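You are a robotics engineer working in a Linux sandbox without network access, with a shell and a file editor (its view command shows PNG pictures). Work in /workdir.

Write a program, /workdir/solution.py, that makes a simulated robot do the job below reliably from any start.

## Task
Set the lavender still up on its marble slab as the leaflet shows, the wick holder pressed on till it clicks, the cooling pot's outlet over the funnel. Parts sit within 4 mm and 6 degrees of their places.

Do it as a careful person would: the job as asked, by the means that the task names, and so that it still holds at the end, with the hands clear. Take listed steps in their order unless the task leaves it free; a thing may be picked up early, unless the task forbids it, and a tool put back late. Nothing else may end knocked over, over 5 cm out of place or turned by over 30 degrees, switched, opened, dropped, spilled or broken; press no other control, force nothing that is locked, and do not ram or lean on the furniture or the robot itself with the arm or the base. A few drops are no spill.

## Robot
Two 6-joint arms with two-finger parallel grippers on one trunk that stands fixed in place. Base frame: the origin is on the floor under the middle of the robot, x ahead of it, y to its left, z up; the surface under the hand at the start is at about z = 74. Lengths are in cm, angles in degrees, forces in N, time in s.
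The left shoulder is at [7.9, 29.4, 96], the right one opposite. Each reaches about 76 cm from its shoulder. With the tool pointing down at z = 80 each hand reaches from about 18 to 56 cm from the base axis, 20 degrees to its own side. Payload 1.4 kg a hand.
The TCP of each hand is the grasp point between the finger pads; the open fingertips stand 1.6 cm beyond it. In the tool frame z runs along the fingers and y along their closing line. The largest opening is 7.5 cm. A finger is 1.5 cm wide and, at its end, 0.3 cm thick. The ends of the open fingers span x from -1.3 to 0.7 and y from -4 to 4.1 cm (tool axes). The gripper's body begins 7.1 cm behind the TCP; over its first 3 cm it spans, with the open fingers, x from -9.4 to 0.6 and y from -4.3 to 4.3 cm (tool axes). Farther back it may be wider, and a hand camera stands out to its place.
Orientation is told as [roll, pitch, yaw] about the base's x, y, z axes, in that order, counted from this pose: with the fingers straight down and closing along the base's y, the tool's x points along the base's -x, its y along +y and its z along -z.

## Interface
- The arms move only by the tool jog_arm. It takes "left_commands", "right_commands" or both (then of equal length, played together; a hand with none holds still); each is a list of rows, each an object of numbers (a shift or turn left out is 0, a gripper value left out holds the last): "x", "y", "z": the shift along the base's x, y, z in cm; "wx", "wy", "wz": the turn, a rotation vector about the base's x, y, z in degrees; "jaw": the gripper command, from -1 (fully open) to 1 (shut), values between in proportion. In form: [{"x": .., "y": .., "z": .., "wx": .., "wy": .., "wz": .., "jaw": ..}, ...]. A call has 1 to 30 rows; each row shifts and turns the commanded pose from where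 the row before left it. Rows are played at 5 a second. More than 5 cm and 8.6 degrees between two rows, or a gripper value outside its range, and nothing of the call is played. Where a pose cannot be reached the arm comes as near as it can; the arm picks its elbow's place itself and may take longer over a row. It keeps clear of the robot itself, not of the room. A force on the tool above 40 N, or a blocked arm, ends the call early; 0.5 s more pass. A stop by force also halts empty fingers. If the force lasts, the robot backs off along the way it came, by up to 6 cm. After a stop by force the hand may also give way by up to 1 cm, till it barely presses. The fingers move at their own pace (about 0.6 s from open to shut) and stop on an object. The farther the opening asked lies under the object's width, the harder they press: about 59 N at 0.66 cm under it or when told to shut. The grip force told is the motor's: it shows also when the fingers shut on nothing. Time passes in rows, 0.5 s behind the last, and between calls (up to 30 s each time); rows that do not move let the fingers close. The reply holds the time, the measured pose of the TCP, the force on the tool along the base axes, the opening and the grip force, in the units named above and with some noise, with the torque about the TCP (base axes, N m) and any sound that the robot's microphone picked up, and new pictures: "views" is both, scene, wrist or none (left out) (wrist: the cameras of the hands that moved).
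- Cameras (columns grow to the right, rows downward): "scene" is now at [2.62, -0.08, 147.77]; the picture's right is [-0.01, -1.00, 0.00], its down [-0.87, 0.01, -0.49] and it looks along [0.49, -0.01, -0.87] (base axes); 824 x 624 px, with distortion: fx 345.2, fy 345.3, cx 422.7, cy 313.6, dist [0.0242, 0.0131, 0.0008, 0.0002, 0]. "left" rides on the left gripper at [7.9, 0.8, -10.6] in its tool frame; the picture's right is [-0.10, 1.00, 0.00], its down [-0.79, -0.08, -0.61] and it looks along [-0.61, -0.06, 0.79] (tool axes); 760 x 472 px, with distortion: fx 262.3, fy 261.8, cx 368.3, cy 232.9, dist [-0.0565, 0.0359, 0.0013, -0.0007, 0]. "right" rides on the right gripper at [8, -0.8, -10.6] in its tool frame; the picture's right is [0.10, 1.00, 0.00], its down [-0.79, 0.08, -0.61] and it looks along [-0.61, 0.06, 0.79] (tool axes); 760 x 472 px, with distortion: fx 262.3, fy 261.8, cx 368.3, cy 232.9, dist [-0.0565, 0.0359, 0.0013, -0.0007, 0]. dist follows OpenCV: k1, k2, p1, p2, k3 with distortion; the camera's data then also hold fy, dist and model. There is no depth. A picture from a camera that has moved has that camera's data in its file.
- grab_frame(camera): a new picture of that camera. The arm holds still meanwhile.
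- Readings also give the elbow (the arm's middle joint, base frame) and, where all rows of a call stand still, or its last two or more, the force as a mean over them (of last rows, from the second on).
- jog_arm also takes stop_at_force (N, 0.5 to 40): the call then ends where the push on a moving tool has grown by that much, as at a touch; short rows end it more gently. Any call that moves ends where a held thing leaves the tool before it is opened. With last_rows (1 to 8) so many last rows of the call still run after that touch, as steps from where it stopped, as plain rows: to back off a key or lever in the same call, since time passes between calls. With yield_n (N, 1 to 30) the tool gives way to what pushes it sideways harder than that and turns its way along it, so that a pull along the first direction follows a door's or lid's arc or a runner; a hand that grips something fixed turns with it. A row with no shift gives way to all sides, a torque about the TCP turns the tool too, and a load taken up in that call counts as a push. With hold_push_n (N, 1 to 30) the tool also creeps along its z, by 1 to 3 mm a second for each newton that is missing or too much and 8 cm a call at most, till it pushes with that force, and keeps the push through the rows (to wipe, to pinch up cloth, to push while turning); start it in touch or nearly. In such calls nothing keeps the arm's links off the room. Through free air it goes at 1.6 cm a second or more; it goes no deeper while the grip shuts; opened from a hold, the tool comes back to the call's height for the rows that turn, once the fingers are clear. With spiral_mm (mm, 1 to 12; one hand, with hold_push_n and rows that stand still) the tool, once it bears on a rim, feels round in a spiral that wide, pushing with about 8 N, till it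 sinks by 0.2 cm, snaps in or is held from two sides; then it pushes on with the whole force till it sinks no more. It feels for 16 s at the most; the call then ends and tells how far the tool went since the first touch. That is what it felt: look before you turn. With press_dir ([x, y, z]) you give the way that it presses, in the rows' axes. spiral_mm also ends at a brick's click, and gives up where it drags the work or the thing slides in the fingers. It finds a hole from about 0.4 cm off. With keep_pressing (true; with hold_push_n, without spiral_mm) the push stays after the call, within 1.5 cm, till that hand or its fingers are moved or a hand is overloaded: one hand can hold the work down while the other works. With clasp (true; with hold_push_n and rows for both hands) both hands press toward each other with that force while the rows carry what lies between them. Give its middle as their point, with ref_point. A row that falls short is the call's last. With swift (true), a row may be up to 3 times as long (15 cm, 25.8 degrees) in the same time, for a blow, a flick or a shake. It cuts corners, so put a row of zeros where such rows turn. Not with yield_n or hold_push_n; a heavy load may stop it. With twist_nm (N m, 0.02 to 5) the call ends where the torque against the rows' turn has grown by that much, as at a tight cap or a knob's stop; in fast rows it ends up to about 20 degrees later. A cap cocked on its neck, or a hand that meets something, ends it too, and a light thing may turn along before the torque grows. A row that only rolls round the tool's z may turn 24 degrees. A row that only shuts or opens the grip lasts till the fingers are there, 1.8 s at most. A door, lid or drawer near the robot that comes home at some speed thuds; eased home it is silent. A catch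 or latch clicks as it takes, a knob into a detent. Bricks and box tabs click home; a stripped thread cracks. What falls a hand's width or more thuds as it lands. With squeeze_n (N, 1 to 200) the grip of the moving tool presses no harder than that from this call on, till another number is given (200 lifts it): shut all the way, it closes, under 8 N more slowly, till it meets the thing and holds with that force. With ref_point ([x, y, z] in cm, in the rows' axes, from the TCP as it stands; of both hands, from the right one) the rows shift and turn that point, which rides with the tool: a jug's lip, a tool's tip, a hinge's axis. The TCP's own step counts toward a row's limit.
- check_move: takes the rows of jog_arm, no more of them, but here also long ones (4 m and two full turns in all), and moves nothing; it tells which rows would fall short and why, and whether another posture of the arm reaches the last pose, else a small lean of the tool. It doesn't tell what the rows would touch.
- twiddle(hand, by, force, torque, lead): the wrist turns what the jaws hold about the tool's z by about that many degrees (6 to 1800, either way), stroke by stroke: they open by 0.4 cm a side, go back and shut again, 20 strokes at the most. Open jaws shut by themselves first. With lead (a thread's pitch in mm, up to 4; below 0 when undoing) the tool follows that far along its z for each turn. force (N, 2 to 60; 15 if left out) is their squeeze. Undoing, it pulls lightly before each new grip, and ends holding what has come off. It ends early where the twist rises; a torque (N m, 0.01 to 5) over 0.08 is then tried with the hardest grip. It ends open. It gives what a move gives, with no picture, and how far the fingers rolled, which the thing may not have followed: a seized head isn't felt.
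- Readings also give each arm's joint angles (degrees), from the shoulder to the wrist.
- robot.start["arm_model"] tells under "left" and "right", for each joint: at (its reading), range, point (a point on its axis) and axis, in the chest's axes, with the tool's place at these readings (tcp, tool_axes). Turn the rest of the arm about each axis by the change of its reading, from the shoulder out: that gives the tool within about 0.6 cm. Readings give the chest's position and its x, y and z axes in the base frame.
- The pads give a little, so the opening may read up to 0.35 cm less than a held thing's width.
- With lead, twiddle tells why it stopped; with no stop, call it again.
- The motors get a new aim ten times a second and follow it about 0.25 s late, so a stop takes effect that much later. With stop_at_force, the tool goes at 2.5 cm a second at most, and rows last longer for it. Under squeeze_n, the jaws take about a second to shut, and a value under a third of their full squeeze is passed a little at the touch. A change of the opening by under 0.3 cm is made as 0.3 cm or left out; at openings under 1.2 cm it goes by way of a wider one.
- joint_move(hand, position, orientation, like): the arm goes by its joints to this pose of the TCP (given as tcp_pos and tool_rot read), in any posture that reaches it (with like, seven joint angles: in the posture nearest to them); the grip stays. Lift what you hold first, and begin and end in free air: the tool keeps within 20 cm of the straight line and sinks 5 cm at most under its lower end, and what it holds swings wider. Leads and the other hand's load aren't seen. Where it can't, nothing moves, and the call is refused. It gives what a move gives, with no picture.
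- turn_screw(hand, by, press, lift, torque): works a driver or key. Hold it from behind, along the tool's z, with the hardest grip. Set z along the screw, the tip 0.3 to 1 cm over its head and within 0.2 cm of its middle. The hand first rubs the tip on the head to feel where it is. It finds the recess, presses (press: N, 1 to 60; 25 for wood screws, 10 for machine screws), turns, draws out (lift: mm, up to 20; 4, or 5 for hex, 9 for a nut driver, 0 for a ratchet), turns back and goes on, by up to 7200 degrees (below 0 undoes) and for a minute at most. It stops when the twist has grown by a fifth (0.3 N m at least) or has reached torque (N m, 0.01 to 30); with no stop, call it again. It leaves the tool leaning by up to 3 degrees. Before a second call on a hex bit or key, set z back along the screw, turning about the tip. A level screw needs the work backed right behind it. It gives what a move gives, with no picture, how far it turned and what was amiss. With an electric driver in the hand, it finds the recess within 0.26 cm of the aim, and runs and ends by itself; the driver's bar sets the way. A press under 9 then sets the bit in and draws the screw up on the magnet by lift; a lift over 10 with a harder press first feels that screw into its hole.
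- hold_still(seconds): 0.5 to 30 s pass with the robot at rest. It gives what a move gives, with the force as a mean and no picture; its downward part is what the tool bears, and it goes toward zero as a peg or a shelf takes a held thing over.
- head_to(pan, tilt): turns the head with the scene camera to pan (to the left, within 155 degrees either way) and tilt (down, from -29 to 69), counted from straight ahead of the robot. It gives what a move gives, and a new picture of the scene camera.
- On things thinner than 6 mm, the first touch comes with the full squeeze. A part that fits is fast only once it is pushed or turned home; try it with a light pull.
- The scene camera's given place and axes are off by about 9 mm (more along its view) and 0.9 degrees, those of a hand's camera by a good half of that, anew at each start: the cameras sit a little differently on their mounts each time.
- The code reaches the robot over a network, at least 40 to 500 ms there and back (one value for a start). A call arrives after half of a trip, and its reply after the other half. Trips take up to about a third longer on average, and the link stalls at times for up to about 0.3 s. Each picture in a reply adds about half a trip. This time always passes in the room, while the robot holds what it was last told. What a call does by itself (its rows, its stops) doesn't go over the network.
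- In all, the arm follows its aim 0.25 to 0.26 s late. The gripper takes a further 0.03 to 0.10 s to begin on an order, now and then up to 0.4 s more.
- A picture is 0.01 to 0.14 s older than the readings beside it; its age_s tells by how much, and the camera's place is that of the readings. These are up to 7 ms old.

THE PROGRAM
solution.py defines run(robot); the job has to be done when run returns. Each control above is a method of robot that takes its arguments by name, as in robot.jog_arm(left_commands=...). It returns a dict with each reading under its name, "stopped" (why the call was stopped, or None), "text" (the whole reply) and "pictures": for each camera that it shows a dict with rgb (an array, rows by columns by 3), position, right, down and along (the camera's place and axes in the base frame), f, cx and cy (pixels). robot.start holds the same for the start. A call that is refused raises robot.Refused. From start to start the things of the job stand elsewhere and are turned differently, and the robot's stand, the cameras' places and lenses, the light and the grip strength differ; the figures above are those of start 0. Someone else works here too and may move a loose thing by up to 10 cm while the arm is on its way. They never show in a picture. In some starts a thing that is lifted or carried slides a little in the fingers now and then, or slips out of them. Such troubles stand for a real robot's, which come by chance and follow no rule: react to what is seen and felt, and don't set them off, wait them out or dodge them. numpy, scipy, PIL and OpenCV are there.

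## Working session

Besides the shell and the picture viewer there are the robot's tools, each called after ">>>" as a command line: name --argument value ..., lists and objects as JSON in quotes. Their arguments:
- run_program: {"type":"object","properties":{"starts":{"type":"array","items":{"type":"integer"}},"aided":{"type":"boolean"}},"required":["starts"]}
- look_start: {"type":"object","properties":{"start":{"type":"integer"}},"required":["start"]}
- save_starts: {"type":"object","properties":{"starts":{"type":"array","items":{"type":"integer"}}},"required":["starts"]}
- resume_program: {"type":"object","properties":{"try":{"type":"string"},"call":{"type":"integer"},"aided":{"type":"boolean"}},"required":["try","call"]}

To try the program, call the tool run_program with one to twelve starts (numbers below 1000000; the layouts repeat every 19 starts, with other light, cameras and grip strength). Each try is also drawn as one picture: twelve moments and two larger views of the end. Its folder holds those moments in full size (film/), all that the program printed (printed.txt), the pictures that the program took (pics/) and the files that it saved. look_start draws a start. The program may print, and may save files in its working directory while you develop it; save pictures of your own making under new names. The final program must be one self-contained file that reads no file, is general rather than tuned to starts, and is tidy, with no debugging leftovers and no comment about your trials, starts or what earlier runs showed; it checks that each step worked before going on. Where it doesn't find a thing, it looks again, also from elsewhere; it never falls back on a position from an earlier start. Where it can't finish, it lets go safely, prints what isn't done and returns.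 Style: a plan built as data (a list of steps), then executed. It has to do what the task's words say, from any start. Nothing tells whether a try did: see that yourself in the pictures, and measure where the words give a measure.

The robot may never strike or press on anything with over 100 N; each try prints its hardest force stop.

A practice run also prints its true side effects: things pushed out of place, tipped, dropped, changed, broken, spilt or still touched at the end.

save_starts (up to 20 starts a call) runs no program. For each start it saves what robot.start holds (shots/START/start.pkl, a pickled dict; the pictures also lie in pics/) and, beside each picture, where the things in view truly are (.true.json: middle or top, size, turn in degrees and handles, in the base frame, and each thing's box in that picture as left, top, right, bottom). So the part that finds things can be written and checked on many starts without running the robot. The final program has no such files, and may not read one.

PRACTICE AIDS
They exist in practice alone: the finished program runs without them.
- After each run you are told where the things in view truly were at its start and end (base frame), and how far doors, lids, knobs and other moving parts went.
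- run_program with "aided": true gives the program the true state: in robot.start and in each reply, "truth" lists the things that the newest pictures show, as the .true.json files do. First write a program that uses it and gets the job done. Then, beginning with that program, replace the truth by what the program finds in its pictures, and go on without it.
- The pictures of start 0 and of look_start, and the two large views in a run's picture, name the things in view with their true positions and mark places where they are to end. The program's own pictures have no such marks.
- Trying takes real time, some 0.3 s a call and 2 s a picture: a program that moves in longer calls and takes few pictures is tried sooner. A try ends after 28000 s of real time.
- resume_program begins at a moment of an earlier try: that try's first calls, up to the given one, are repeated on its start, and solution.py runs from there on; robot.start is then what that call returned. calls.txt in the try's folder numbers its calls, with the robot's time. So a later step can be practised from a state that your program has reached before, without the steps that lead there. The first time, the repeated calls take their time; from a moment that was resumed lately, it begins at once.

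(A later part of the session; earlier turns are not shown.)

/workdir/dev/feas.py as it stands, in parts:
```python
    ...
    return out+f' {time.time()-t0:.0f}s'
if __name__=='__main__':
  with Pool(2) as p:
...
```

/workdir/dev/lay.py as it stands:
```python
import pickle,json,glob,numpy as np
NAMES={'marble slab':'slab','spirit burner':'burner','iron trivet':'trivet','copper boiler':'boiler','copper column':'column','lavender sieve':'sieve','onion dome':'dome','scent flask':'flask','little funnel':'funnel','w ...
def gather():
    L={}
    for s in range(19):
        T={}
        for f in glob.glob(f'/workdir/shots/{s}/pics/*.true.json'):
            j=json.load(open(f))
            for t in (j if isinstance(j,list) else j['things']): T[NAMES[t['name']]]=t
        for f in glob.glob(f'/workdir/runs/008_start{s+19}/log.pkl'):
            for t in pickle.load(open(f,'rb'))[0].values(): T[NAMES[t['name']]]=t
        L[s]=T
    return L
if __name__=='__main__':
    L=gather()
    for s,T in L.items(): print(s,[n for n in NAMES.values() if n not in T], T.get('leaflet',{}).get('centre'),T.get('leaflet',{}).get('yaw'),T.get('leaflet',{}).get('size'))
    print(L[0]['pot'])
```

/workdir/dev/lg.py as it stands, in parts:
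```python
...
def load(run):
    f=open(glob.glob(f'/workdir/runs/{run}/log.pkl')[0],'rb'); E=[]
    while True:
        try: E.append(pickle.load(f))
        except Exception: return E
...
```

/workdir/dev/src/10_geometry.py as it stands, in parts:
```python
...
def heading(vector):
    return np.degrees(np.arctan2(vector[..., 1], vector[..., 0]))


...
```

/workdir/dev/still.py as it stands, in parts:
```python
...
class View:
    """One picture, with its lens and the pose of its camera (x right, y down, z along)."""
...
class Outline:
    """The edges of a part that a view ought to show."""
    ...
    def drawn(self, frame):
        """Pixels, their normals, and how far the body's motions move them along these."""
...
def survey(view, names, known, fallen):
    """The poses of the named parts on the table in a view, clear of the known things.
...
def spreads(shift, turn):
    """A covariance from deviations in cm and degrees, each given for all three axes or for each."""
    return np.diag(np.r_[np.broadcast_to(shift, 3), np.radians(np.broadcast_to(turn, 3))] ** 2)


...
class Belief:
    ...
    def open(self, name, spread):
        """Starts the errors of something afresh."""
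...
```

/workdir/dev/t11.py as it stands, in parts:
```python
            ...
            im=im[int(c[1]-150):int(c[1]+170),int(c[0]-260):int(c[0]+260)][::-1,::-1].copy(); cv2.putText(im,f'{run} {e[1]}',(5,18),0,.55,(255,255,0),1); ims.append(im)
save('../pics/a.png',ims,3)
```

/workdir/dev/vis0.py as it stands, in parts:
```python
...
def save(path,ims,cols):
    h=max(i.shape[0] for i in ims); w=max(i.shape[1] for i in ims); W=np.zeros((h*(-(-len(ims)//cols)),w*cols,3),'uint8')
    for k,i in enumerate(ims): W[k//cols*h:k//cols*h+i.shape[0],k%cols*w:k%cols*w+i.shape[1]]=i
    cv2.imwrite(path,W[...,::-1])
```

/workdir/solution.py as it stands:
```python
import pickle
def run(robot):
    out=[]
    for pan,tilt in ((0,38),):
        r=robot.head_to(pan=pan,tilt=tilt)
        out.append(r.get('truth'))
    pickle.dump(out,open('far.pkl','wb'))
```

>>> run_program --starts '[0,1,2,3,4,5,6,7,8,9,10,11]' --aided true

```text
start 0: the program ran to its end; ended at 2 s after 1 calls; force stops 0; side effects: none; picture: runs/015_start0/film.png
truly, at the start (base frame, cm): marble slab middle [42.3, -1.5, 75.0], turned -89.0 degrees; spirit burner middle [42.2, 45.5, 75.6], turned 84.0 degrees; iron trivet middle [46.1, 26.9, 76.9], turned 87.0 degrees; copper boiler middle [30.5, 38.3, 77.7], turned 32.0 degrees; copper column middle [34.1, 22.7, 76.8], turned 107.0 degrees; lavender sieve middle [56.4, 23.6, 77.0], turned 87.0 degrees; onion dome middle [57.9, 7.6, 77.3], turned 147.0 degrees; scent flask middle [33.2, -25.2, 76.5], turned -1.0 degrees; little funnel middle [30.2, -19.0, 75.4], turned 141.0 degrees; walnut pedestal middle [53.9, -3.6, 77.5], turned 4.0 degrees; cooling pot middle [44.4, -38.0, 77.7], turned 66.0 degrees; cooling coil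 middle [33.5, -42.2, 79.2], turned -99.0 degrees; swan neck pipe middle [58.8, -37.1, 79.4], turned -89.0 degrees; still thermometer middle [60.8, -22.9, 75.1], turned 95.0 degrees; wick holder middle [32.1, 12.2, 74.9], turned -21.0 degrees; pipe holder middle [56.3, -37.2, 77.2], turned -89.0 degrees
truly, at the end (base frame, cm): marble slab middle [42.3, -1.5, 75.0], turned -89.0 degrees; spirit burner middle [42.2, 45.5, 75.6], turned 84.0 degrees; iron trivet middle [46.1, 26.9, 76.9], turned 87.0 degrees; copper boiler middle [30.5, 38.3, 77.7], turned 32.0 degrees; copper column middle [34.1, 22.7, 76.8], turned 107.0 degrees; lavender sieve middle [56.4, 23.6, 77.0], turned 87.0 degrees; onion dome middle [57.9, 7.6, 77.3], turned 147.0 degrees; scent flask middle [33.2, -25.2, 76.5], turned -1.0 degrees; little funnel middle [30.2, -19.0, 75.4], turned 141.0 degrees; walnut pedestal middle [53.9, -3.6, 77.5], turned 4.0 degrees; cooling pot middle [44.4, -38.0, 77.7], turned 66.0 degrees; cooling coil middle [33.5, -42.2, 79.2], turned -99.0 degrees; swan neck pipe middle [58.8, -37.1, 79.4], turned -89.0 degrees; still thermometer middle [60.8, -22.9, 75.1], turned 95.0 degrees; wick holder middle [32.1, 12.2, 74.9], turned -21.0 degrees; pipe holder middle [56.3, -37.2, 77.2], turned -89.0 degrees

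start 1: the program ran to its end; ended at 2 s after 1 calls; force stops 0; side effects: none; picture: runs/015_start1/film.png
truly, at the start (base frame, cm): marble slab middle [43.8, -0.4, 75.0], turned -162.0 degrees; spirit burner middle [53.5, 33.5, 75.6], turned 15.0 degrees; iron trivet middle [33.1, 21.4, 76.9], turned 118.0 degrees; copper boiler middle [47.2, 22.1, 77.7], turned -84.0 degrees; copper column middle [45.0, 47.6, 76.8], turned 82.0 degrees; lavender sieve middle [44.0, 37.1, 77.0], turned -63.0 degrees; onion dome middle [66.6, 27.6, 77.3], turned 28.0 degrees; scent flask middle [44.5, -19.9, 76.5], turned -41.0 degrees; little funnel middle [55.4, -15.8, 75.4], turned -117.0 degrees; walnut pedestal middle [44.9, -35.1, 77.5], turned 31.0 degrees; cooling pot middle [32.3, -41.9, 77.7], turned 27.0 degrees; cooling coil middle [33.3, -20.9, 79.2], turned -58.0 degrees; swan neck pipe middle [60.8, -40.4, 79.4], turned -103.0 degrees; still thermometer middle [58.6, -22.8, 75.1], turned -125.0 degrees; wick holder middle [27.7, 39.4, 74.9], turned 93.0 degrees; pipe holder middle [58.3, -39.8, 77.2], turned -103.0 degrees
truly, at the end (base frame, cm): marble slab middle [43.8, -0.4, 75.0], turned -162.0 degrees; spirit burner middle [53.5, 33.5, 75.6], turned 15.0 degrees; iron trivet middle [33.1, 21.4, 76.9], turned 118.0 degrees; copper boiler middle [47.2, 22.1, 77.7], turned -84.0 degrees; copper column middle [45.0, 47.6, 76.8], turned 82.0 degrees; lavender sieve middle [44.0, 37.1, 77.0], turned -63.0 degrees; onion dome middle [66.6, 27.6, 77.3], turned 28.0 degrees; scent flask middle [44.5, -19.9, 76.5], turned -41.0 degrees; little funnel middle [55.4, -15.8, 75.4], turned -117.0 degrees; walnut pedestal middle [44.9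, -35.1, 77.5], turned 31.0 degrees; cooling pot middle [32.3, -41.9, 77.7], turned 27.0 degrees; cooling coil middle [33.3, -20.9, 79.2], turned -58.0 degrees; swan neck pipe middle [60.8, -40.4, 79.4], turned -103.0 degrees; still thermometer middle [58.6, -22.8, 75.1], turned -125.0 degrees; wick holder middle [27.7, 39.4, 74.9], turned 93.0 degrees; pipe holder middle [58.3, -39.8, 77.2], turned -103.0 degrees

start 2: the program ran to its end; ended at 2 s after 1 calls; force stops 0; side effects: none; picture: runs/015_start2/film.png
truly, at the start (base frame, cm): marble slab middle [47.8, 9.4, 75.0], turned -90.0 degrees; spirit burner middle [61.4, 30.6, 75.6], turned -160.0 degrees; iron trivet middle [33.6, 18.0, 76.9], turned -35.0 degrees; copper boiler middle [49.5, 38.5, 77.7], turned -85.0 degrees; copper column middle [36.3, 32.3, 76.8], turned -143.0 degrees; lavender sieve middle [46.3, 59.2, 77.0], turned -136.0 degrees; onion dome middle [60.9, 53.7, 77.3], turned -89.0 degrees; scent flask middle [50.0, -12.5, 76.5], turned 1.0 degrees; little funnel middle [73.3, -14.8, 75.4], turned -150.0 degrees; walnut pedestal middle [44.2, -43.0, 77.5], turned -159.0 degrees; cooling pot middle [42.6, -24.2, 77.7], turned 37.0 degrees; cooling coil middle [55.5, -38.8, 79.2], turned -177.0 degrees; swan neck pipe middle [63.2, -20.1, 79.4], turned -93.0 degrees; still thermometer middle [40.9, -12.0, 75.1], turned 159.0 degrees; wick holder middle [34.0, 48.7, 74.9], turned 105.0 degrees; pipe holder middle [60.7, -19.9, 77.2], turned -93.0 degrees
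truly, at the end (base frame, cm): marble slab middle [47.8, 9.4, 75.0], turned -90.0 degrees; spirit burner middle [61.4, 30.6, 75.6], turned -160.0 degrees; iron trivet middle [33.6, 18.0, 76.9], turned -35.0 degrees; copper boiler middle [49.5, 38.5, 77.7], turned -85.0 degrees; copper column middle [36.3, 32.3, 76.8], turned -143.0 degrees; lavender sieve middle [46.3, 59.2, 77.0], turned -136.0 degrees; onion dome middle [60.9, 53.7, 77.3], turned -89.0 degrees; scent flask middle [50.0, -12.5, 76.5], turned 1.0 degrees; little funnel middle [73.3, -14.8, 75.4], turned -150.0 degrees; walnut pedestal middle [44.2, -43.0, 77.5], turned -159.0 degrees; cooling pot middle [42.6, -24.2, 77.7], turned 37.0 degrees; cooling coil middle [55.5, -38.8, 79.2], turned -177.0 degrees; swan neck pipe middle [63.2, -20.1, 79.4], turned -93.0 degrees; still thermometer middle [40.9, -12.0, 75.1], turned 159.0 degrees; wick holder middle [34.0, 48.7, 74.9], turned 105.0 degrees; pipe holder middle [60.7, -19.9, 77.2], turned -93.0 degrees

start 3: the program ran to its end; ended at 2 s after 1 calls; force stops 0; side effects: none; picture: runs/015_start3/film.png
truly, at the start (base frame, cm): marble slab middle [47.2, 3.2, 75.0], turned 5.0 degrees; spirit burner middle [62.1, 17.9, 75.6], turned 169.0 degrees; iron trivet middle [37.4, 17.8, 76.9], turned 90.0 degrees; copper boiler middle [51.7, 19.3, 77.7], turned -109.0 degrees; copper column middle [35.8, 30.6, 76.8], turned 55.0 degrees; lavender sieve middle [46.2, 47.9, 77.0], turned -63.0 degrees; onion dome middle [63.0, 31.7, 77.3], turned -84.0 degrees; scent flask middle [54.6, -17.0, 76.5], turned -62.0 degrees; little funnel middle [48.7, -52.3, 75.4], turned -66.0 degrees; walnut pedestal middle [37.8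, -25.3, 77.5], turned -84.0 degrees; cooling pot middle [49.2, -32.7, 77.7], turned -94.0 degrees; cooling coil middle [38.7, -40.5, 79.2], turned -3.0 degrees; swan neck pipe middle [66.7, -40.7, 79.4], turned -104.0 degrees; still thermometer middle [60.4, -24.2, 75.1], turned -75.0 degrees; wick holder middle [47.7, 33.7, 74.9], turned -63.0 degrees
truly, at the end (base frame, cm): marble slab middle [47.2, 3.2, 75.0], turned 5.0 degrees; spirit burner middle [62.1, 17.9, 75.6], turned 169.0 degrees; iron trivet middle [37.4, 17.8, 76.9], turned 90.0 degrees; copper boiler middle [51.7, 19.3, 77.7], turned -109.0 degrees; copper column middle [35.8, 30.6, 76.8], turned 55.0 degrees; lavender sieve middle [46.2, 47.9, 77.0], turned -63.0 degrees; onion dome middle [63.0, 31.7, 77.3], turned -84.0 degrees; scent flask middle [54.6, -17.0, 76.5], turned -62.0 degrees; little funnel middle [48.7, -52.3, 75.4], turned -66.0 degrees; walnut pedestal middle [37.8, -25.3, 77.5], turned -84.0 degrees; cooling pot middle [49.2, -32.7, 77.7], turned -94.0 degrees; cooling coil middle [38.7, -40.5, 79.2], turned -3.0 degrees; swan neck pipe middle [66.7, -40.7, 79.4], turned -104.0 degrees; still thermometer middle [60.4, -24.2, 75.1], turned -75.0 degrees; wick holder middle [47.7, 33.7, 74.9], turned -63.0 degrees

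start 4: the program ran to its end; ended at 2 s after 1 calls; force stops 0; side effects: none; picture: runs/015_start4/film.png
truly, at the start (base frame, cm): marble slab middle [38.6, 0.4, 75.0], turned -90.0 degrees; spirit burner middle [24.4, 23.2, 75.6], turned -155.0 degrees; iron trivet middle [38.3, 23.2, 76.9], turned 164.0 degrees; copper boiler middle [54.4, 30.8, 77.7], turned -4.0 degrees; copper column middle [62.7, 42.3, 76.8], turned -54.0 degrees; lavender sieve middle [40.1, 34.9, 77.0], turned 68.0 degrees; onion dome middle [52.4, 15.4, 77.3], turned -91.0 degrees; scent flask middle [37.3, -22.7, 76.5], turned 113.0 degrees; little funnel middle [47.7, -19.9, 75.4], turned -76.0 degrees; walnut pedestal middle [51.6, -4.6, 77.5], turned 81.0 degrees; cooling pot middle [24.3, -22.9, 77.7], turned 65.0 degrees; cooling coil middle [38.0, -36.9, 79.2], turned 173.0 degrees; swan neck pipe middle [51.5, -34.5, 79.4], turned -92.0 degrees; wick holder middle [24.3, 44.4, 74.9], turned 44.0 degrees; pipe holder middle [49.0, -34.4, 77.2], turned -92.0 degrees; leaflet middle [70.1, -2.4, 87.3], turned -99.0 degrees
truly, at the end (base frame, cm): marble slab middle [38.6, 0.4, 75.0], turned -90.0 degrees; spirit burner middle [24.4, 23.2, 75.6], turned -155.0 degrees; iron trivet middle [38.3, 23.2, 76.9], turned 164.0 degrees; copper boiler middle [54.4, 30.8, 77.7], turned -4.0 degrees; copper column middle [62.7, 42.3, 76.8], turned -54.0 degrees; lavender sieve middle [40.1, 34.9, 77.0], turned 68.0 degrees; onion dome middle [52.4, 15.4, 77.3], turned -91.0 degrees; scent flask middle [37.3, -22.7, 76.5], turned 113.0 degrees; little funnel middle [47.7, -19.9, 75.4], turned -76.0 degrees; walnut pedestal middle [51.6, -4.6, 77.5], turned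 81.0 degrees; cooling pot middle [24.3, -22.9, 77.7], turned 65.0 degrees; cooling coil middle [38.0, -36.9, 79.2], turned 173.0 degrees; swan neck pipe middle [51.5, -34.5, 79.4], turned -92.0 degrees; wick holder middle [24.3, 44.4, 74.9], turned 44.0 degrees; pipe holder middle [49.0, -34.4, 77.2], turned -92.0 degrees; leaflet middle [70.1, -2.4, 87.3], turned -99.0 degrees

start 5: the program ran to its end; ended at 1 s after 1 calls; force stops 0; side effects: none; picture: runs/015_start5/film.png
truly, at the start (base frame, cm): marble slab middle [48.9, -14.4, 75.0], turned 69.0 degrees; spirit burner middle [27.2, 2.1, 75.6], turned -141.0 degrees; iron trivet middle [29.6, -22.3, 76.9], turned -100.0 degrees; copper boiler middle [50.6, 10.0, 77.7], turned -168.0 degrees; copper column middle [35.0, 34.0, 76.8], turned -120.0 degrees; lavender sieve middle [29.6, 12.7, 77.0], turned -4.0 degrees; onion dome middle [67.3, 25.5, 77.3], turned -70.0 degrees; scent flask middle [56.8, -64.6, 76.5], turned 40.0 degrees; little funnel middle [33.0, -31.5, 75.4], turned -66.0 degrees; walnut pedestal middle [31.1, -46.8, 77.5], turned -163.0 degrees; cooling pot middle [41.7, -48.5, 77.7], turned -99.0 degrees; cooling coil middle [76.6, -46.0, 79.2], turned 150.0 degrees; swan neck pipe middle [58.5, -48.0, 79.4], turned -90.0 degrees; still thermometer middle [32.9, -58.5, 75.1], turned 150.0 degrees; wick holder middle [30.1, 21.5, 74.9], turned -138.0 degrees; pipe holder middle [56.0, -48.0, 77.2], turned -90.0 degrees
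truly, at the end (base frame, cm): marble slab middle [48.9, -14.4, 75.0], turned 69.0 degrees; spirit burner middle [27.2, 2.1, 75.6], turned -141.0 degrees; iron trivet middle [29.6, -22.3, 76.9], turned -100.0 degrees; copper boiler middle [50.6, 10.0, 77.7], turned -168.0 degrees; copper column middle [35.0, 34.0, 76.8], turned -120.0 degrees; lavender sieve middle [29.6, 12.7, 77.0], turned -4.0 degrees; onion dome middle [67.3, 25.5, 77.3], turned -70.0 degrees; scent flask middle [56.8, -64.6, 76.5], turned 40.0 degrees; little funnel middle [33.0, -31.5, 75.4], turned -66.0 degrees; walnut pedestal middle [31.1, -46.8, 77.5], turned -163.0 degrees; cooling pot middle [41.7, -48.5, 77.7], turned -99.0 degrees; cooling coil middle [76.6, -46.0, 79.2], turned 150.0 degrees; swan neck pipe middle [58.5, -48.0, 79.4], turned -90.0 degrees; still thermometer middle [32.9, -58.5, 75.1], turned 150.0 degrees; wick holder middle [30.1, 21.5, 74.9], turned -138.0 degrees; pipe holder middle [56.0, -48.0, 77.2], turned -90.0 degrees

start 6: the program ran to its end; ended at 2 s after 1 calls; force stops 0; side effects: none; picture: runs/015_start6/film.png
truly, at the start (base frame, cm): marble slab middle [46.1, -2.7, 75.0], turned 155.0 degrees; spirit burner middle [35.9, 47.7, 75.6], turned 55.0 degrees; iron trivet middle [30.7, 27.8, 76.9], turned 118.0 degrees; copper boiler middle [56.5, 20.7, 77.7], turned 83.0 degrees; copper column middle [70.8, 42.5, 76.8], turned 116.0 degrees; lavender sieve middle [43.2, 33.9, 77.0], turned -170.0 degrees; onion dome middle [53.4, 37.7, 77.3], turned -129.0 degrees; scent flask middle [35.8, -35.9, 76.5], turned 84.0 degrees; little funnel middle [72.3, -39.3, 75.4], turned -49.0 degrees; walnut pedestal middle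 [50.5, -49.0, 77.5], turned -71.0 degrees; cooling pot middle [37.4, -23.0, 77.7], turned 176.0 degrees; cooling coil middle [44.7, -35.7, 79.2], turned 121.0 degrees; swan neck pipe middle [63.5, -33.0, 79.4], turned -90.0 degrees; still thermometer middle [54.9, -19.2, 75.1], turned -51.0 degrees; wick holder middle [40.2, 24.3, 74.9], turned 144.0 degrees; pipe holder middle [61.0, -33.0, 77.2], turned -90.0 degrees
truly, at the end (base frame, cm): marble slab middle [46.1, -2.7, 75.0], turned 155.0 degrees; spirit burner middle [35.9, 47.7, 75.6], turned 55.0 degrees; iron trivet middle [30.7, 27.8, 76.9], turned 118.0 degrees; copper boiler middle [56.5, 20.7, 77.7], turned 83.0 degrees; copper column middle [70.8, 42.5, 76.8], turned 116.0 degrees; lavender sieve middle [43.2, 33.9, 77.0], turned -170.0 degrees; onion dome middle [53.4, 37.7, 77.3], turned -129.0 degrees; scent flask middle [35.8, -35.9, 76.5], turned 84.0 degrees; little funnel middle [72.3, -39.3, 75.4], turned -49.0 degrees; walnut pedestal middle [50.5, -49.0, 77.5], turned -71.0 degrees; cooling pot middle [37.4, -23.0, 77.7], turned 176.0 degrees; cooling coil middle [44.7, -35.7, 79.2], turned 121.0 degrees; swan neck pipe middle [63.5, -33.0, 79.4], turned -90.0 degrees; still thermometer middle [54.9, -19.2, 75.1], turned -51.0 degrees; wick holder middle [40.2, 24.3, 74.9], turned 144.0 degrees; pipe holder middle [61.0, -33.0, 77.2], turned -90.0 degrees

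start 7: the program ran to its end; ended at 1 s after 1 calls; force stops 0; side effects: none; picture: runs/015_start7/film.png
truly, at the start (base frame, cm): marble slab middle [39.2, -1.9, 75.0], turned -67.0 degrees; spirit burner middle [37.9, 40.7, 75.6], turned 140.0 degrees; iron trivet middle [35.1, 24.2, 76.9], turned 89.0 degrees; copper boiler middle [50.2, 30.0, 77.7], turned 162.0 degrees; copper column middle [57.3, 14.3, 76.8], turned 52.0 degrees; lavender sieve middle [63.2, 30.3, 77.0], turned 32.0 degrees; onion dome middle [28.9, 42.4, 77.3], turned -80.0 degrees; scent flask middle [28.1, -38.5, 76.5], turned -15.0 degrees; little funnel middle [54.9, -18.2, 75.4], turned 91.0 degrees; walnut pedestal middle [28.4, -24.6, 77.5], turned 7.0 degrees; cooling pot middle [42.2, -30.6, 77.7], turned 48.0 degrees; cooling coil middle [41.7, -49.4, 79.2], turned 103.0 degrees; swan neck pipe middle [57.5, -42.9, 79.4], turned -91.0 degrees; still thermometer middle [59.3, -5.4, 75.1], turned 76.0 degrees; wick holder middle [31.1, 34.1, 74.9], turned 93.0 degrees; pipe holder middle [55.0, -42.8, 77.2], turned -91.0 degrees
truly, at the end (base frame, cm): marble slab middle [39.2, -1.9, 75.0], turned -67.0 degrees; spirit burner middle [37.9, 40.7, 75.6], turned 140.0 degrees; iron trivet middle [35.1, 24.2, 76.9], turned 89.0 degrees; copper boiler middle [50.2, 30.0, 77.7], turned 162.0 degrees; copper column middle [57.3, 14.3, 76.8], turned 52.0 degrees; lavender sieve middle [63.2, 30.3, 77.0], turned 32.0 degrees; onion dome middle [28.9, 42.4, 77.3], turned -80.0 degrees; scent flask middle [28.1, -38.5, 76.5], turned -15.0 degrees; little funnel middle [54.9, -18.2, 75.4], turned 91.0 degrees; walnut pedestal middle [28.4, -24.6, 77.5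], turned 7.0 degrees; cooling pot middle [42.2, -30.6, 77.7], turned 48.0 degrees; cooling coil middle [41.7, -49.4, 79.2], turned 103.0 degrees; swan neck pipe middle [57.5, -42.9, 79.4], turned -91.0 degrees; still thermometer middle [59.3, -5.4, 75.1], turned 76.0 degrees; wick holder middle [31.1, 34.1, 74.9], turned 93.0 degrees; pipe holder middle [55.0, -42.8, 77.2], turned -91.0 degrees

start 8: the program ran to its end; ended at 1 s after 1 calls; force stops 0; side effects: none; picture: runs/015_start8/film.png
truly, at the start (base frame, cm): marble slab middle [38.6, 2.5, 75.0], turned -96.0 degrees; spirit burner middle [63.1, 45.4, 75.6], turned -82.0 degrees; iron trivet middle [29.8, 28.6, 76.9], turned 19.0 degrees; copper boiler middle [44.5, 25.6, 77.7], turned -3.0 degrees; copper column middle [61.1, 36.9, 76.8], turned 89.0 degrees; lavender sieve middle [49.6, 49.3, 77.0], turned -43.0 degrees; onion dome middle [50.2, 37.0, 77.3], turned -95.0 degrees; scent flask middle [39.5, -19.3, 76.5], turned -72.0 degrees; little funnel middle [61.3, -37.9, 75.4], turned 107.0 degrees; walnut pedestal middle [53.7, 2.7, 77.5], turned -169.0 degrees; cooling pot middle [44.3, -30.1, 77.7], turned 90.0 degrees; cooling coil middle [30.5, -33.5, 79.2], turned -96.0 degrees; swan neck pipe middle [57.0, -19.3, 79.4], turned -86.0 degrees; still thermometer middle [71.9, -20.2, 75.1], turned -58.0 degrees; wick holder middle [57.0, 23.8, 74.9], turned -21.0 degrees; pipe holder middle [54.5, -19.4, 77.2], turned -86.0 degrees
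truly, at the end (base frame, cm): marble slab middle [38.6, 2.5, 75.0], turned -96.0 degrees; spirit burner middle [63.1, 45.4, 75.6], turned -82.0 degrees; iron trivet middle [29.8, 28.6, 76.9], turned 19.0 degrees; copper boiler middle [44.5, 25.6, 77.7], turned -3.0 degrees; copper column middle [61.1, 36.9, 76.8], turned 89.0 degrees; lavender sieve middle [49.6, 49.3, 77.0], turned -43.0 degrees; onion dome middle [50.2, 37.0, 77.3], turned -95.0 degrees; scent flask middle [39.5, -19.3, 76.5], turned -72.0 degrees; little funnel middle [61.3, -37.9, 75.4], turned 107.0 degrees; walnut pedestal middle [53.7, 2.7, 77.5], turned -169.0 degrees; cooling pot middle [44.3, -30.1, 77.7], turned 90.0 degrees; cooling coil middle [30.5, -33.5, 79.2], turned -96.0 degrees; swan neck pipe middle [57.0, -19.3, 79.4], turned -86.0 degrees; still thermometer middle [71.9, -20.2, 75.1], turned -58.0 degrees; wick holder middle [57.0, 23.8, 74.9], turned -21.0 degrees; pipe holder middle [54.5, -19.4, 77.2], turned -86.0 degrees

start 9: the program ran to its end; ended at 1 s after 1 calls; force stops 0; side effects: none; picture: runs/015_start9/film.png
truly, at the start (base frame, cm): marble slab middle [46.0, -7.9, 75.0], turned -162.0 degrees; spirit burner middle [27.5, 14.7, 75.6], turned -65.0 degrees; iron trivet middle [42.1, 40.2, 76.9], turned 176.0 degrees; copper boiler middle [56.1, 16.8, 77.7], turned -1.0 degrees; copper column middle [35.0, 28.8, 76.8], turned -4.0 degrees; lavender sieve middle [44.9, 16.4, 77.0], turned 95.0 degrees; onion dome middle [65.9, 32.5, 77.3], turned -171.0 degrees; scent flask middle [41.4, -32.6, 76.5], turned 14.0 degrees; little funnel middle [31.8, -33.4, 75.4], turned -158.0 degrees; walnut pedestal middle [31.2, -24.8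, 77.5], turned -4.0 degrees; cooling pot middle [38.0, -46.0, 77.7], turned -7.0 degrees; cooling coil middle [66.0, -34.4, 79.2], turned -52.0 degrees; swan neck pipe middle [55.4, -36.1, 79.4], turned -90.0 degrees; still thermometer middle [51.6, -54.2, 75.1], turned -154.0 degrees; wick holder middle [34.9, 10.4, 74.9], turned -30.0 degrees; pipe holder middle [52.9, -36.1, 77.2], turned -90.0 degrees
truly, at the end (base frame, cm): marble slab middle [46.0, -7.9, 75.0], turned -162.0 degrees; spirit burner middle [27.5, 14.7, 75.6], turned -65.0 degrees; iron trivet middle [42.1, 40.2, 76.9], turned 176.0 degrees; copper boiler middle [56.1, 16.8, 77.7], turned -1.0 degrees; copper column middle [35.0, 28.8, 76.8], turned -4.0 degrees; lavender sieve middle [44.9, 16.4, 77.0], turned 95.0 degrees; onion dome middle [65.9, 32.5, 77.3], turned -171.0 degrees; scent flask middle [41.4, -32.6, 76.5], turned 14.0 degrees; little funnel middle [31.8, -33.4, 75.4], turned -158.0 degrees; walnut pedestal middle [31.2, -24.8, 77.5], turned -4.0 degrees; cooling pot middle [38.0, -46.0, 77.7], turned -7.0 degrees; cooling coil middle [66.0, -34.4, 79.2], turned -52.0 degrees; swan neck pipe middle [55.4, -36.1, 79.4], turned -90.0 degrees; still thermometer middle [51.6, -54.2, 75.1], turned -154.0 degrees; wick holder middle [34.9, 10.4, 74.9], turned -30.0 degrees; pipe holder middle [52.9, -36.1, 77.2], turned -90.0 degrees

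start 10: the program ran to its end; ended at 1 s after 1 calls; force stops 0; side effects: none; picture: runs/015_start10/film.png
truly, at the start (base frame, cm): marble slab middle [46.1, -13.7, 75.0], turned -87.0 degrees; spirit burner middle [43.3, 40.5, 75.6], turned -68.0 degrees; iron trivet middle [44.1, 14.3, 76.9], turned 82.0 degrees; copper boiler middle [56.3, 14.7, 77.7], turned -88.0 degrees; copper column middle [67.9, 27.1, 76.8], turned 163.0 degrees; lavender sieve middle [33.0, 22.7, 77.0], turned 168.0 degrees; onion dome middle [55.5, 26.1, 77.3], turned 91.0 degrees; scent flask middle [42.3, -37.6, 76.5], turned -73.0 degrees; little funnel middle [50.5, -37.7, 75.4], turned -24.0 degrees; walnut pedestal middle [33.2, -23.1, 77.5], turned -175.0 degrees; cooling pot middle [61.5, -18.0, 77.7], turned 68.0 degrees; cooling coil middle [36.3, -53.1, 79.2], turned -56.0 degrees; swan neck pipe middle [63.5, -43.0, 79.4], turned -90.0 degrees; still thermometer middle [76.6, -38.8, 75.1], turned 100.0 degrees; wick holder middle [61.1, 0.0, 74.9], turned -10.0 degrees; pipe holder middle [61.0, -43.0, 77.2], turned -90.0 degrees
truly, at the end (base frame, cm): marble slab middle [46.1, -13.7, 75.0], turned -87.0 degrees; spirit burner middle [43.3, 40.5, 75.6], turned -68.0 degrees; iron trivet middle [44.1, 14.3, 76.9], turned 82.0 degrees; copper boiler middle [56.3, 14.7, 77.7], turned -88.0 degrees; copper column middle [67.9, 27.1, 76.8], turned 163.0 degrees; lavender sieve middle [33.0, 22.7, 77.0], turned 168.0 degrees; onion dome middle [55.5, 26.1, 77.3], turned 91.0 degrees; scent flask middle [42.3, -37.6, 76.5], turned -73.0 degrees; little funnel middle [50.5, -37.7, 75.4], turned -24.0 degrees; walnut pedestal middle [33.2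, -23.1, 77.5], turned -175.0 degrees; cooling pot middle [61.5, -18.0, 77.7], turned 68.0 degrees; cooling coil middle [36.3, -53.1, 79.2], turned -56.0 degrees; swan neck pipe middle [63.5, -43.0, 79.4], turned -90.0 degrees; still thermometer middle [76.6, -38.8, 75.1], turned 100.0 degrees; wick holder middle [61.1, 0.0, 74.9], turned -10.0 degrees; pipe holder middle [61.0, -43.0, 77.2], turned -90.0 degrees

start 11: the program ran to its end; ended at 2 s after 1 calls; force stops 0; side effects: none; picture: runs/015_start11/film.png
truly, at the start (base frame, cm): marble slab middle [43.3, -5.6, 75.0], turned -153.0 degrees; spirit burner middle [32.7, 40.2, 75.6], turned -168.0 degrees; iron trivet middle [35.7, 20.6, 76.9], turned 104.0 degrees; copper boiler middle [56.5, 16.2, 77.7], turned -95.0 degrees; copper column middle [33.6, 30.2, 76.8], turned -180.0 degrees; lavender sieve middle [54.0, 41.8, 77.0], turned -129.0 degrees; onion dome middle [64.8, 37.9, 77.3], turned -109.0 degrees; scent flask middle [45.3, -23.2, 76.5], turned -17.0 degrees; little funnel middle [46.5, -49.3, 75.4], turned -87.0 degrees; walnut pedestal middle [31.3, -46.5, 77.5], turned 103.0 degrees; cooling pot middle [44.5, -33.6, 77.7], turned -91.0 degrees; cooling coil middle [67.8, -43.0, 79.2], turned -179.0 degrees; swan neck pipe middle [58.2, -37.3, 79.4], turned -86.0 degrees; still thermometer middle [35.3, -30.0, 75.1], turned -38.0 degrees; wick holder middle [58.8, 29.1, 74.9], turned -154.0 degrees; pipe holder middle [55.7, -37.5, 77.2], turned -86.0 degrees
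truly, at the end (base frame, cm): marble slab middle [43.3, -5.6, 75.0], turned -153.0 degrees; spirit burner middle [32.7, 40.2, 75.6], turned -168.0 degrees; iron trivet middle [35.7, 20.6, 76.9], turned 104.0 degrees; copper boiler middle [56.5, 16.2, 77.7], turned -95.0 degrees; copper column middle [33.6, 30.2, 76.8], turned -180.0 degrees; lavender sieve middle [54.0, 41.8, 77.0], turned -129.0 degrees; onion dome middle [64.8, 37.9, 77.3], turned -109.0 degrees; scent flask middle [45.3, -23.2, 76.5], turned -17.0 degrees; little funnel middle [46.5, -49.3, 75.4], turned -87.0 degrees; walnut pedestal middle [31.3, -46.5, 77.5], turned 103.0 degrees; cooling pot middle [44.5, -33.6, 77.7], turned -91.0 degrees; cooling coil middle [67.8, -43.0, 79.2], turned -179.0 degrees; swan neck pipe middle [58.2, -37.3, 79.4], turned -86.0 degrees; still thermometer middle [35.3, -30.0, 75.1], turned -38.0 degrees; wick holder middle [58.8, 29.1, 74.9], turned -154.0 degrees; pipe holder middle [55.7, -37.5, 77.2], turned -86.0 degrees
```

>>> run_program --starts '[12,13,14,15,16,17,18]' --aided true

```text
start 12: the program ran to its end; ended at 1 s after 1 calls; force stops 0; side effects: none; picture: runs/016_start12/film.png
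truly, at the start (base frame, cm): marble slab middle [36.3, 0.5, 75.0], turned -86.0 degrees; spirit burner middle [41.3, 46.3, 75.6], turned -133.0 degrees; iron trivet middle [29.7, 28.5, 76.9], turned -107.0 degrees; copper boiler middle [42.6, 28.5, 77.7], turned 175.0 degrees; copper column middle [51.1, 4.0, 76.8], turned 87.0 degrees; lavender sieve middle [30.0, 46.3, 77.0], turned -179.0 degrees; onion dome middle [56.7, 31.7, 77.3], turned -168.0 degrees; scent flask middle [54.3, -7.7, 76.5], turned 59.0 degrees; little funnel middle [47.7, -3.3, 75.4], turned 86.0 degrees; walnut pedestal middle [26.1, -37.5, 77.5], turned 78.0 degrees; cooling pot middle [24.6, -26.9, 77.7], turned -86.0 degrees; cooling coil middle [35.9, -32.8, 79.2], turned -176.0 degrees; swan neck pipe middle [60.9, -34.5, 79.4], turned -82.0 degrees; still thermometer middle [51.8, -15.4, 75.1], turned -87.0 degrees; wick holder middle [23.8, 7.4, 74.9], turned -163.0 degrees; pipe holder middle [58.4, -34.9, 77.2], turned -82.0 degrees
truly, at the end (base frame, cm): marble slab middle [36.3, 0.5, 75.0], turned -86.0 degrees; spirit burner middle [41.3, 46.3, 75.6], turned -133.0 degrees; iron trivet middle [29.7, 28.5, 76.9], turned -107.0 degrees; copper boiler middle [42.6, 28.5, 77.7], turned 175.0 degrees; copper column middle [51.1, 4.0, 76.8], turned 87.0 degrees; lavender sieve middle [30.0, 46.3, 77.0], turned -179.0 degrees; onion dome middle [56.7, 31.7, 77.3], turned -168.0 degrees; scent flask middle [54.3, -7.7, 76.5], turned 59.0 degrees; little funnel middle [47.7, -3.3, 75.4], turned 86.0 degrees; walnut pedestal middle [26.1, -37.5, 77.5], turned 78.0 degrees; cooling pot middle [24.6, -26.9, 77.7], turned -86.0 degrees; cooling coil middle [35.9, -32.8, 79.2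], turned -176.0 degrees; swan neck pipe middle [60.9, -34.5, 79.4], turned -82.0 degrees; still thermometer middle [51.8, -15.4, 75.1], turned -87.0 degrees; wick holder middle [23.8, 7.4, 74.9], turned -163.0 degrees; pipe holder middle [58.4, -34.9, 77.2], turned -82.0 degrees

start 13: the program ran to its end; ended at 1 s after 1 calls; force stops 0; side effects: none; picture: runs/016_start13/film.png
truly, at the start (base frame, cm): marble slab middle [44.3, -12.5, 75.0], turned -133.0 degrees; spirit burner middle [50.3, 33.0, 75.6], turned 138.0 degrees; iron trivet middle [35.8, 21.9, 76.9], turned -46.0 degrees; copper boiler middle [50.1, 13.0, 77.7], turned -18.0 degrees; copper column middle [33.4, 38.6, 76.8], turned 156.0 degrees; lavender sieve middle [64.2, 37.2, 77.0], turned 130.0 degrees; onion dome middle [43.5, 44.6, 77.3], turned -175.0 degrees; scent flask middle [60.5, -52.4, 76.5], turned -64.0 degrees; little funnel middle [66.0, -23.7, 75.4], turned -39.0 degrees; walnut pedestal middle [38.5, -39.3, 77.5], turned 31.0 degrees; cooling pot middle [54.5, -38.5, 77.7], turned -108.0 degrees; cooling coil middle [39.0, -56.8, 79.2], turned 59.0 degrees; swan neck pipe middle [76.8, -40.0, 79.4], turned -86.0 degrees; still thermometer middle [52.1, -55.5, 75.1], turned 155.0 degrees; wick holder middle [57.0, 24.2, 74.9], turned -36.0 degrees
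truly, at the end (base frame, cm): marble slab middle [44.3, -12.5, 75.0], turned -133.0 degrees; spirit burner middle [50.3, 33.0, 75.6], turned 138.0 degrees; iron trivet middle [35.8, 21.9, 76.9], turned -46.0 degrees; copper boiler middle [50.1, 13.0, 77.7], turned -18.0 degrees; copper column middle [33.4, 38.6, 76.8], turned 156.0 degrees; lavender sieve middle [64.2, 37.2, 77.0], turned 130.0 degrees; onion dome middle [43.5, 44.6, 77.3], turned -175.0 degrees; scent flask middle [60.5, -52.4, 76.5], turned -64.0 degrees; little funnel middle [66.0, -23.7, 75.4], turned -39.0 degrees; walnut pedestal middle [38.5, -39.3, 77.5], turned 31.0 degrees; cooling pot middle [54.5, -38.5, 77.7], turned -108.0 degrees; cooling coil middle [39.0, -56.8, 79.2], turned 59.0 degrees; swan neck pipe middle [76.8, -40.0, 79.4], turned -86.0 degrees; still thermometer middle [52.1, -55.5, 75.1], turned 155.0 degrees; wick holder middle [57.0, 24.2, 74.9], turned -36.0 degrees

start 14: the program ran to its end; ended at 1 s after 1 calls; force stops 0; side effects: none; picture: runs/016_start14/film.png
truly, at the start (base frame, cm): marble slab middle [50.8, -14.5, 75.0], turned -88.0 degrees; spirit burner middle [37.6, 1.7, 75.6], turned 8.0 degrees; iron trivet middle [37.3, 22.1, 76.9], turned -86.0 degrees; copper boiler middle [68.0, -9.2, 77.7], turned -7.0 degrees; copper column middle [71.8, 19.2, 76.8], turned -81.0 degrees; lavender sieve middle [45.9, 7.8, 77.0], turned -143.0 degrees; onion dome middle [52.4, 31.4, 77.3], turned -157.0 degrees; scent flask middle [68.9, -29.4, 76.5], turned 40.0 degrees; little funnel middle [68.2, -23.0, 75.4], turned -94.0 degrees; walnut pedestal middle [41.6, -52.2, 77.5], turned 27.0 degrees; cooling pot middle [37.6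, -22.1, 77.7], turned 95.0 degrees; cooling coil middle [51.3, -44.2, 79.2], turned -98.0 degrees; swan neck pipe middle [65.4, -44.2, 79.4], turned -102.0 degrees; still thermometer middle [50.1, -36.7, 75.1], turned -49.0 degrees; wick holder middle [49.1, 16.1, 74.9], turned -83.0 degrees; pipe holder middle [62.9, -43.7, 77.2], turned -102.0 degrees
truly, at the end (base frame, cm): marble slab middle [50.8, -14.5, 75.0], turned -88.0 degrees; spirit burner middle [37.6, 1.7, 75.6], turned 8.0 degrees; iron trivet middle [37.3, 22.1, 76.9], turned -86.0 degrees; copper boiler middle [68.0, -9.2, 77.7], turned -7.0 degrees; copper column middle [71.8, 19.2, 76.8], turned -81.0 degrees; lavender sieve middle [45.9, 7.8, 77.0], turned -143.0 degrees; onion dome middle [52.4, 31.4, 77.3], turned -157.0 degrees; scent flask middle [68.9, -29.4, 76.5], turned 40.0 degrees; little funnel middle [68.2, -23.0, 75.4], turned -94.0 degrees; walnut pedestal middle [41.6, -52.2, 77.5], turned 27.0 degrees; cooling pot middle [37.6, -22.1, 77.7], turned 95.0 degrees; cooling coil middle [51.3, -44.2, 79.2], turned -98.0 degrees; swan neck pipe middle [65.4, -44.2, 79.4], turned -102.0 degrees; still thermometer middle [50.1, -36.7, 75.1], turned -49.0 degrees; wick holder middle [49.1, 16.1, 74.9], turned -83.0 degrees; pipe holder middle [62.9, -43.7, 77.2], turned -102.0 degrees

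start 15: the program ran to its end; ended at 1 s after 1 calls; force stops 0; side effects: none; picture: runs/016_start15/film.png
truly, at the start (base frame, cm): marble slab middle [32.8, -5.7, 75.0], turned -56.0 degrees; spirit burner middle [31.1, 27.1, 75.6], turned -154.0 degrees; iron trivet middle [30.4, 16.9, 76.9], turned -91.0 degrees; copper boiler middle [43.5, 21.5, 77.7], turned 27.0 degrees; copper column middle [31.6, 49.2, 76.8], turned 119.0 degrees; lavender sieve middle [22.8, 36.2, 77.0], turned -81.0 degrees; onion dome middle [42.5, 44.3, 77.3], turned -164.0 degrees; scent flask middle [54.1, -20.5, 76.5], turned 86.0 degrees; little funnel middle [53.1, -5.4, 75.4], turned -92.0 degrees; walnut pedestal middle [31.0, -37.6, 77.5], turned 70.0 degrees; cooling pot middle [41.7, -29.8, 77.7], turned -89.0 degrees; cooling coil middle [37.1, -54.2, 79.2], turned 10.0 degrees; swan neck pipe middle [59.2, -38.1, 79.4], turned -88.0 degrees; still thermometer middle [63.8, -21.1, 75.1], turned 80.0 degrees; wick holder middle [55.2, 36.2, 74.9], turned 135.0 degrees; pipe holder middle [56.7, -38.2, 77.2], turned -88.0 degrees
truly, at the end (base frame, cm): marble slab middle [32.8, -5.7, 75.0], turned -56.0 degrees; spirit burner middle [31.1, 27.1, 75.6], turned -154.0 degrees; iron trivet middle [30.4, 16.9, 76.9], turned -91.0 degrees; copper boiler middle [43.5, 21.5, 77.7], turned 27.0 degrees; copper column middle [31.6, 49.2, 76.8], turned 119.0 degrees; lavender sieve middle [22.8, 36.2, 77.0], turned -81.0 degrees; onion dome middle [42.5, 44.3, 77.3], turned -164.0 degrees; scent flask middle [54.1, -20.5, 76.5], turned 86.0 degrees; little funnel middle [53.1, -5.4, 75.4], turned -92.0 degrees; walnut pedestal middle [31.0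, -37.6, 77.5], turned 70.0 degrees; cooling pot middle [41.7, -29.8, 77.7], turned -89.0 degrees; cooling coil middle [37.1, -54.2, 79.2], turned 10.0 degrees; swan neck pipe middle [59.2, -38.1, 79.4], turned -88.0 degrees; still thermometer middle [63.8, -21.1, 75.1], turned 80.0 degrees; wick holder middle [55.2, 36.2, 74.9], turned 135.0 degrees; pipe holder middle [56.7, -38.2, 77.2], turned -88.0 degrees

start 16: the program ran to its end; ended at 2 s after 1 calls; force stops 0; side effects: none; picture: runs/016_start16/film.png
truly, at the start (base frame, cm): marble slab middle [42.5, -15.0, 75.0], turned -90.0 degrees; spirit burner middle [46.8, 32.1, 75.6], turned -40.0 degrees; iron trivet middle [26.2, -23.2, 76.9], turned -136.0 degrees; copper boiler middle [52.9, 9.1, 77.7], turned -86.0 degrees; copper column middle [56.6, -2.1, 76.8], turned 78.0 degrees; lavender sieve middle [66.6, 19.5, 77.0], turned 87.0 degrees; onion dome middle [34.2, 26.7, 77.3], turned -64.0 degrees; scent flask middle [35.7, -53.4, 76.5], turned 116.0 degrees; little funnel middle [56.6, -32.3, 75.4], turned 114.0 degrees; walnut pedestal middle [43.7, -51.4, 77.5], turned 104.0 degrees; cooling pot middle [36.7, -39.9, 77.7], turned -56.0 degrees; cooling coil middle [42.1, -62.1, 79.2], turned -148.0 degrees; swan neck pipe middle [57.5, -50.1, 79.4], turned -95.0 degrees; still thermometer middle [73.4, -38.7, 75.1], turned -5.0 degrees; wick holder middle [33.0, 9.4, 74.9], turned -35.0 degrees; pipe holder middle [55.0, -49.9, 77.2], turned -95.0 degrees
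truly, at the end (base frame, cm): marble slab middle [42.5, -15.0, 75.0], turned -90.0 degrees; spirit burner middle [46.8, 32.1, 75.6], turned -40.0 degrees; iron trivet middle [26.2, -23.2, 76.9], turned -136.0 degrees; copper boiler middle [52.9, 9.1, 77.7], turned -86.0 degrees; copper column middle [56.6, -2.1, 76.8], turned 78.0 degrees; lavender sieve middle [66.6, 19.5, 77.0], turned 87.0 degrees; onion dome middle [34.2, 26.7, 77.3], turned -64.0 degrees; scent flask middle [35.7, -53.4, 76.5], turned 116.0 degrees; little funnel middle [56.6, -32.3, 75.4], turned 114.0 degrees; walnut pedestal middle [43.7, -51.4, 77.5], turned 104.0 degrees; cooling pot middle [36.7, -39.9, 77.7], turned -56.0 degrees; cooling coil middle [42.1, -62.1, 79.2], turned -148.0 degrees; swan neck pipe middle [57.5, -50.1, 79.4], turned -95.0 degrees; still thermometer middle [73.4, -38.7, 75.1], turned -5.0 degrees; wick holder middle [33.0, 9.4, 74.9], turned -35.0 degrees; pipe holder middle [55.0, -49.9, 77.2], turned -95.0 degrees

start 17: the program ran to its end; ended at 2 s after 1 calls; force stops 0; side effects: none; picture: runs/016_start17/film.png
truly, at the start (base frame, cm): marble slab middle [44.9, -10.5, 75.0], turned -87.0 degrees; spirit burner middle [51.2, 51.7, 75.6], turned -68.0 degrees; iron trivet middle [33.0, 15.8, 76.9], turned 10.0 degrees; copper boiler middle [47.6, 15.7, 77.7], turned -36.0 degrees; copper column middle [61.1, 29.3, 76.8], turned -148.0 degrees; lavender sieve middle [38.2, 38.3, 77.0], turned -139.0 degrees; onion dome middle [62.4, 14.9, 77.3], turned 153.0 degrees; scent flask middle [68.3, -21.3, 76.5], turned -96.0 degrees; little funnel middle [59.8, -7.6, 75.4], turned -141.0 degrees; walnut pedestal middle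 [30.3, -22.4, 77.5], turned -9.0 degrees; cooling pot middle [37.4, -43.6, 77.7], turned -101.0 degrees; cooling coil middle [48.7, -44.8, 79.2], turned -118.0 degrees; swan neck pipe middle [62.5, -37.1, 79.4], turned -91.0 degrees; still thermometer middle [44.1, -32.7, 75.1], turned 33.0 degrees; wick holder middle [73.3, 27.7, 74.9], turned -79.0 degrees; pipe holder middle [60.0, -37.1, 77.2], turned -91.0 degrees
truly, at the end (base frame, cm): marble slab middle [44.9, -10.5, 75.0], turned -87.0 degrees; spirit burner middle [51.2, 51.7, 75.6], turned -68.0 degrees; iron trivet middle [33.0, 15.8, 76.9], turned 10.0 degrees; copper boiler middle [47.6, 15.7, 77.7], turned -36.0 degrees; copper column middle [61.1, 29.3, 76.8], turned -148.0 degrees; lavender sieve middle [38.2, 38.3, 77.0], turned -139.0 degrees; onion dome middle [62.4, 14.9, 77.3], turned 153.0 degrees; scent flask middle [68.3, -21.3, 76.5], turned -96.0 degrees; little funnel middle [59.8, -7.6, 75.4], turned -141.0 degrees; walnut pedestal middle [30.3, -22.4, 77.5], turned -9.0 degrees; cooling pot middle [37.4, -43.6, 77.7], turned -101.0 degrees; cooling coil middle [48.7, -44.8, 79.2], turned -118.0 degrees; swan neck pipe middle [62.5, -37.1, 79.4], turned -91.0 degrees; still thermometer middle [44.1, -32.7, 75.1], turned 33.0 degrees; wick holder middle [73.3, 27.7, 74.9], turned -79.0 degrees; pipe holder middle [60.0, -37.1, 77.2], turned -91.0 degrees

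start 18: the program ran to its end; ended at 2 s after 1 calls; force stops 0; side effects: none; picture: runs/016_start18/film.png
truly, at the start (base frame, cm): marble slab middle [48.6, -7.8, 75.0], turned -45.0 degrees; spirit burner middle [69.6, 23.7, 75.6], turned 70.0 degrees; iron trivet middle [42.4, 14.9, 76.9], turned -11.0 degrees; copper boiler middle [56.8, 19.5, 77.7], turned 29.0 degrees; copper column middle [46.3, 32.6, 76.8], turned 23.0 degrees; lavender sieve middle [36.1, 33.9, 77.0], turned -138.0 degrees; onion dome middle [38.1, 48.2, 77.3], turned -86.0 degrees; scent flask middle [30.6, -30.0, 76.5], turned -148.0 degrees; little funnel middle [49.6, -54.6, 75.4], turned 29.0 degrees; walnut pedestal middle [39.5, -31.2, 77.5], turned -97.0 degrees; cooling pot middle [49.6, -32.6, 77.7], turned -100.0 degrees; cooling coil middle [50.3, -45.2, 79.2], turned 124.0 degrees; swan neck pipe middle [64.8, -38.4, 79.4], turned -82.0 degrees; still thermometer middle [38.4, -46.0, 75.1], turned -1.0 degrees; wick holder middle [53.4, 37.9, 74.9], turned 32.0 degrees
truly, at the end (base frame, cm): marble slab middle [48.6, -7.8, 75.0], turned -45.0 degrees; spirit burner middle [69.6, 23.7, 75.6], turned 70.0 degrees; iron trivet middle [42.4, 14.9, 76.9], turned -11.0 degrees; copper boiler middle [56.8, 19.5, 77.7], turned 29.0 degrees; copper column middle [46.3, 32.6, 76.8], turned 23.0 degrees; lavender sieve middle [36.1, 33.9, 77.0], turned -138.0 degrees; onion dome middle [38.1, 48.2, 77.3], turned -86.0 degrees; scent flask middle [30.6, -30.0, 76.5], turned -148.0 degrees; little funnel middle [49.6, -54.6, 75.4], turned 29.0 degrees; walnut pedestal middle [39.5, -31.2, 77.5], turned -97.0 degrees; cooling pot middle [49.6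, -32.6, 77.7], turned -100.0 degrees; cooling coil middle [50.3, -45.2, 79.2], turned 124.0 degrees; swan neck pipe middle [64.8, -38.4, 79.4], turned -82.0 degrees; still thermometer middle [38.4, -46.0, 75.1], turned -1.0 degrees; wick holder middle [53.4, 37.9, 74.9], turned 32.0 degrees
```

```bash
cd /workdir/dev && printf "import sys; sys.path.insert(0,'/workdir/dev')\nfrom logger import run\n" > ../solution.py; ls ../runs/015_start2 ../runs/015_start2/pics; export OMP_NUM_THREADS=1 OPENBLAS_NUM_THREADS=1; cat > t18.py <<'EOF'
from feas import *
import glob,json
def farpic(s):
    f=sorted(glob.glob(f'../runs/01[56]_start{s}/pics/*scene.png'))[-1]; j=json.load(open(f[:-4]+'.json')); j['rgb']=cv2.imread(f)[...,::-1].copy(); j.setdefault('f',j.get('fx')); return j
def one(s):
    v=View(farpic(s)); t=time.time(); r=survey(v,['slab','leaflet'],{},{}); im=v.rgb.copy(); q=0
    if 'leaflet' in r:
        f=fit(v,KIT['leaflet'],r['leaflet'],spreads((2,2,.1),(.1,.1,5))); q=f.quality if f else 0
        for F,c in ((r['leaflet'],(255,0,0)),)+(((f.frame,(0,255,0)),) if f else ()):
            o=Outline(v,KIT['leaflet'],F)
            for p in o.drawn(F)[0]: cv2.circle(im,tuple(int(x) for x in p),1,c,-1)
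    im=np.ascontiguousarray(im[130:480,150:700]); cv2.putText(im,str(s),(5,20),0,.7,(255,255,0),2)
    return s,r.get('leaflet'),q,time.time()-t,cv2.resize(im,None,fx=.7,fy=.7,interpolation=cv2.INTER_AREA)
if __name__=='__main__':
    with Pool(2) as p: R=p.map(one,range(19))
    for s,F,q,t,_ in R: print(s,None if F is None else (F[:2,3].round(1),round(heading(F[:3,0]))),round(q,2),round(t,1))
    save('../pics/a.png',[r[-1] for r in R],4); pickle.dump({r[0]:r[1] for r in R},open('leaf2.pkl','wb'))
EOF
python t18.py
```

```text
../runs/015_start2:
calls.txt
far.pkl
film
film.png
pics
printed.txt
solution.py

../runs/015_start2/pics:
000_left.json
000_left.png
000_right.json
000_right.png
000_scene.json
000_scene.png
001_scene.json
001_scene.png
0 (array([66.3, -3.8]), -86) 0.69 3.0
1 (array([67.4, -2.4]), -100) 0.64 2.8
2 (array([74. , 20.3]), -104) 0.64 2.0
3 (array([72.3, -1.3]), -86) 0.51 2.5
4 (array([57.1,  1.3]), -98) 0.33 2.4
5 (array([42.5, 26. ]), -56) 0.12 2.2
6 (array([75. ,  1.4]), -98) 0.62 2.3
7 (array([65. , -1.3]), -94) 0.54 3.0
8 (array([67.3, 10.5]), -102) 0.51 2.5
9 (array([69. , -8.1]), -84) 0.37 3.0
10 (array([71.5, -6.9]), -90) 0.6 2.7
11 (array([72.6, -3.5]), -80) 0.44 2.8
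12 None 0 2.4
13 (array([74.8, -2. ]), -82) 0.71 2.4
14 (array([ 77.7, -19.6]), -98) 0.6 2.5
15 (array([60.4,  8. ]), -104) 0.57 2.9
16 (array([68.7, -9.3]), -98) 0.61 3.1
17 (array([72. ,  0.7]), -90) 0.64 2.9
18 (array([74. , -9.2]), -86) 0.37 2.6
```

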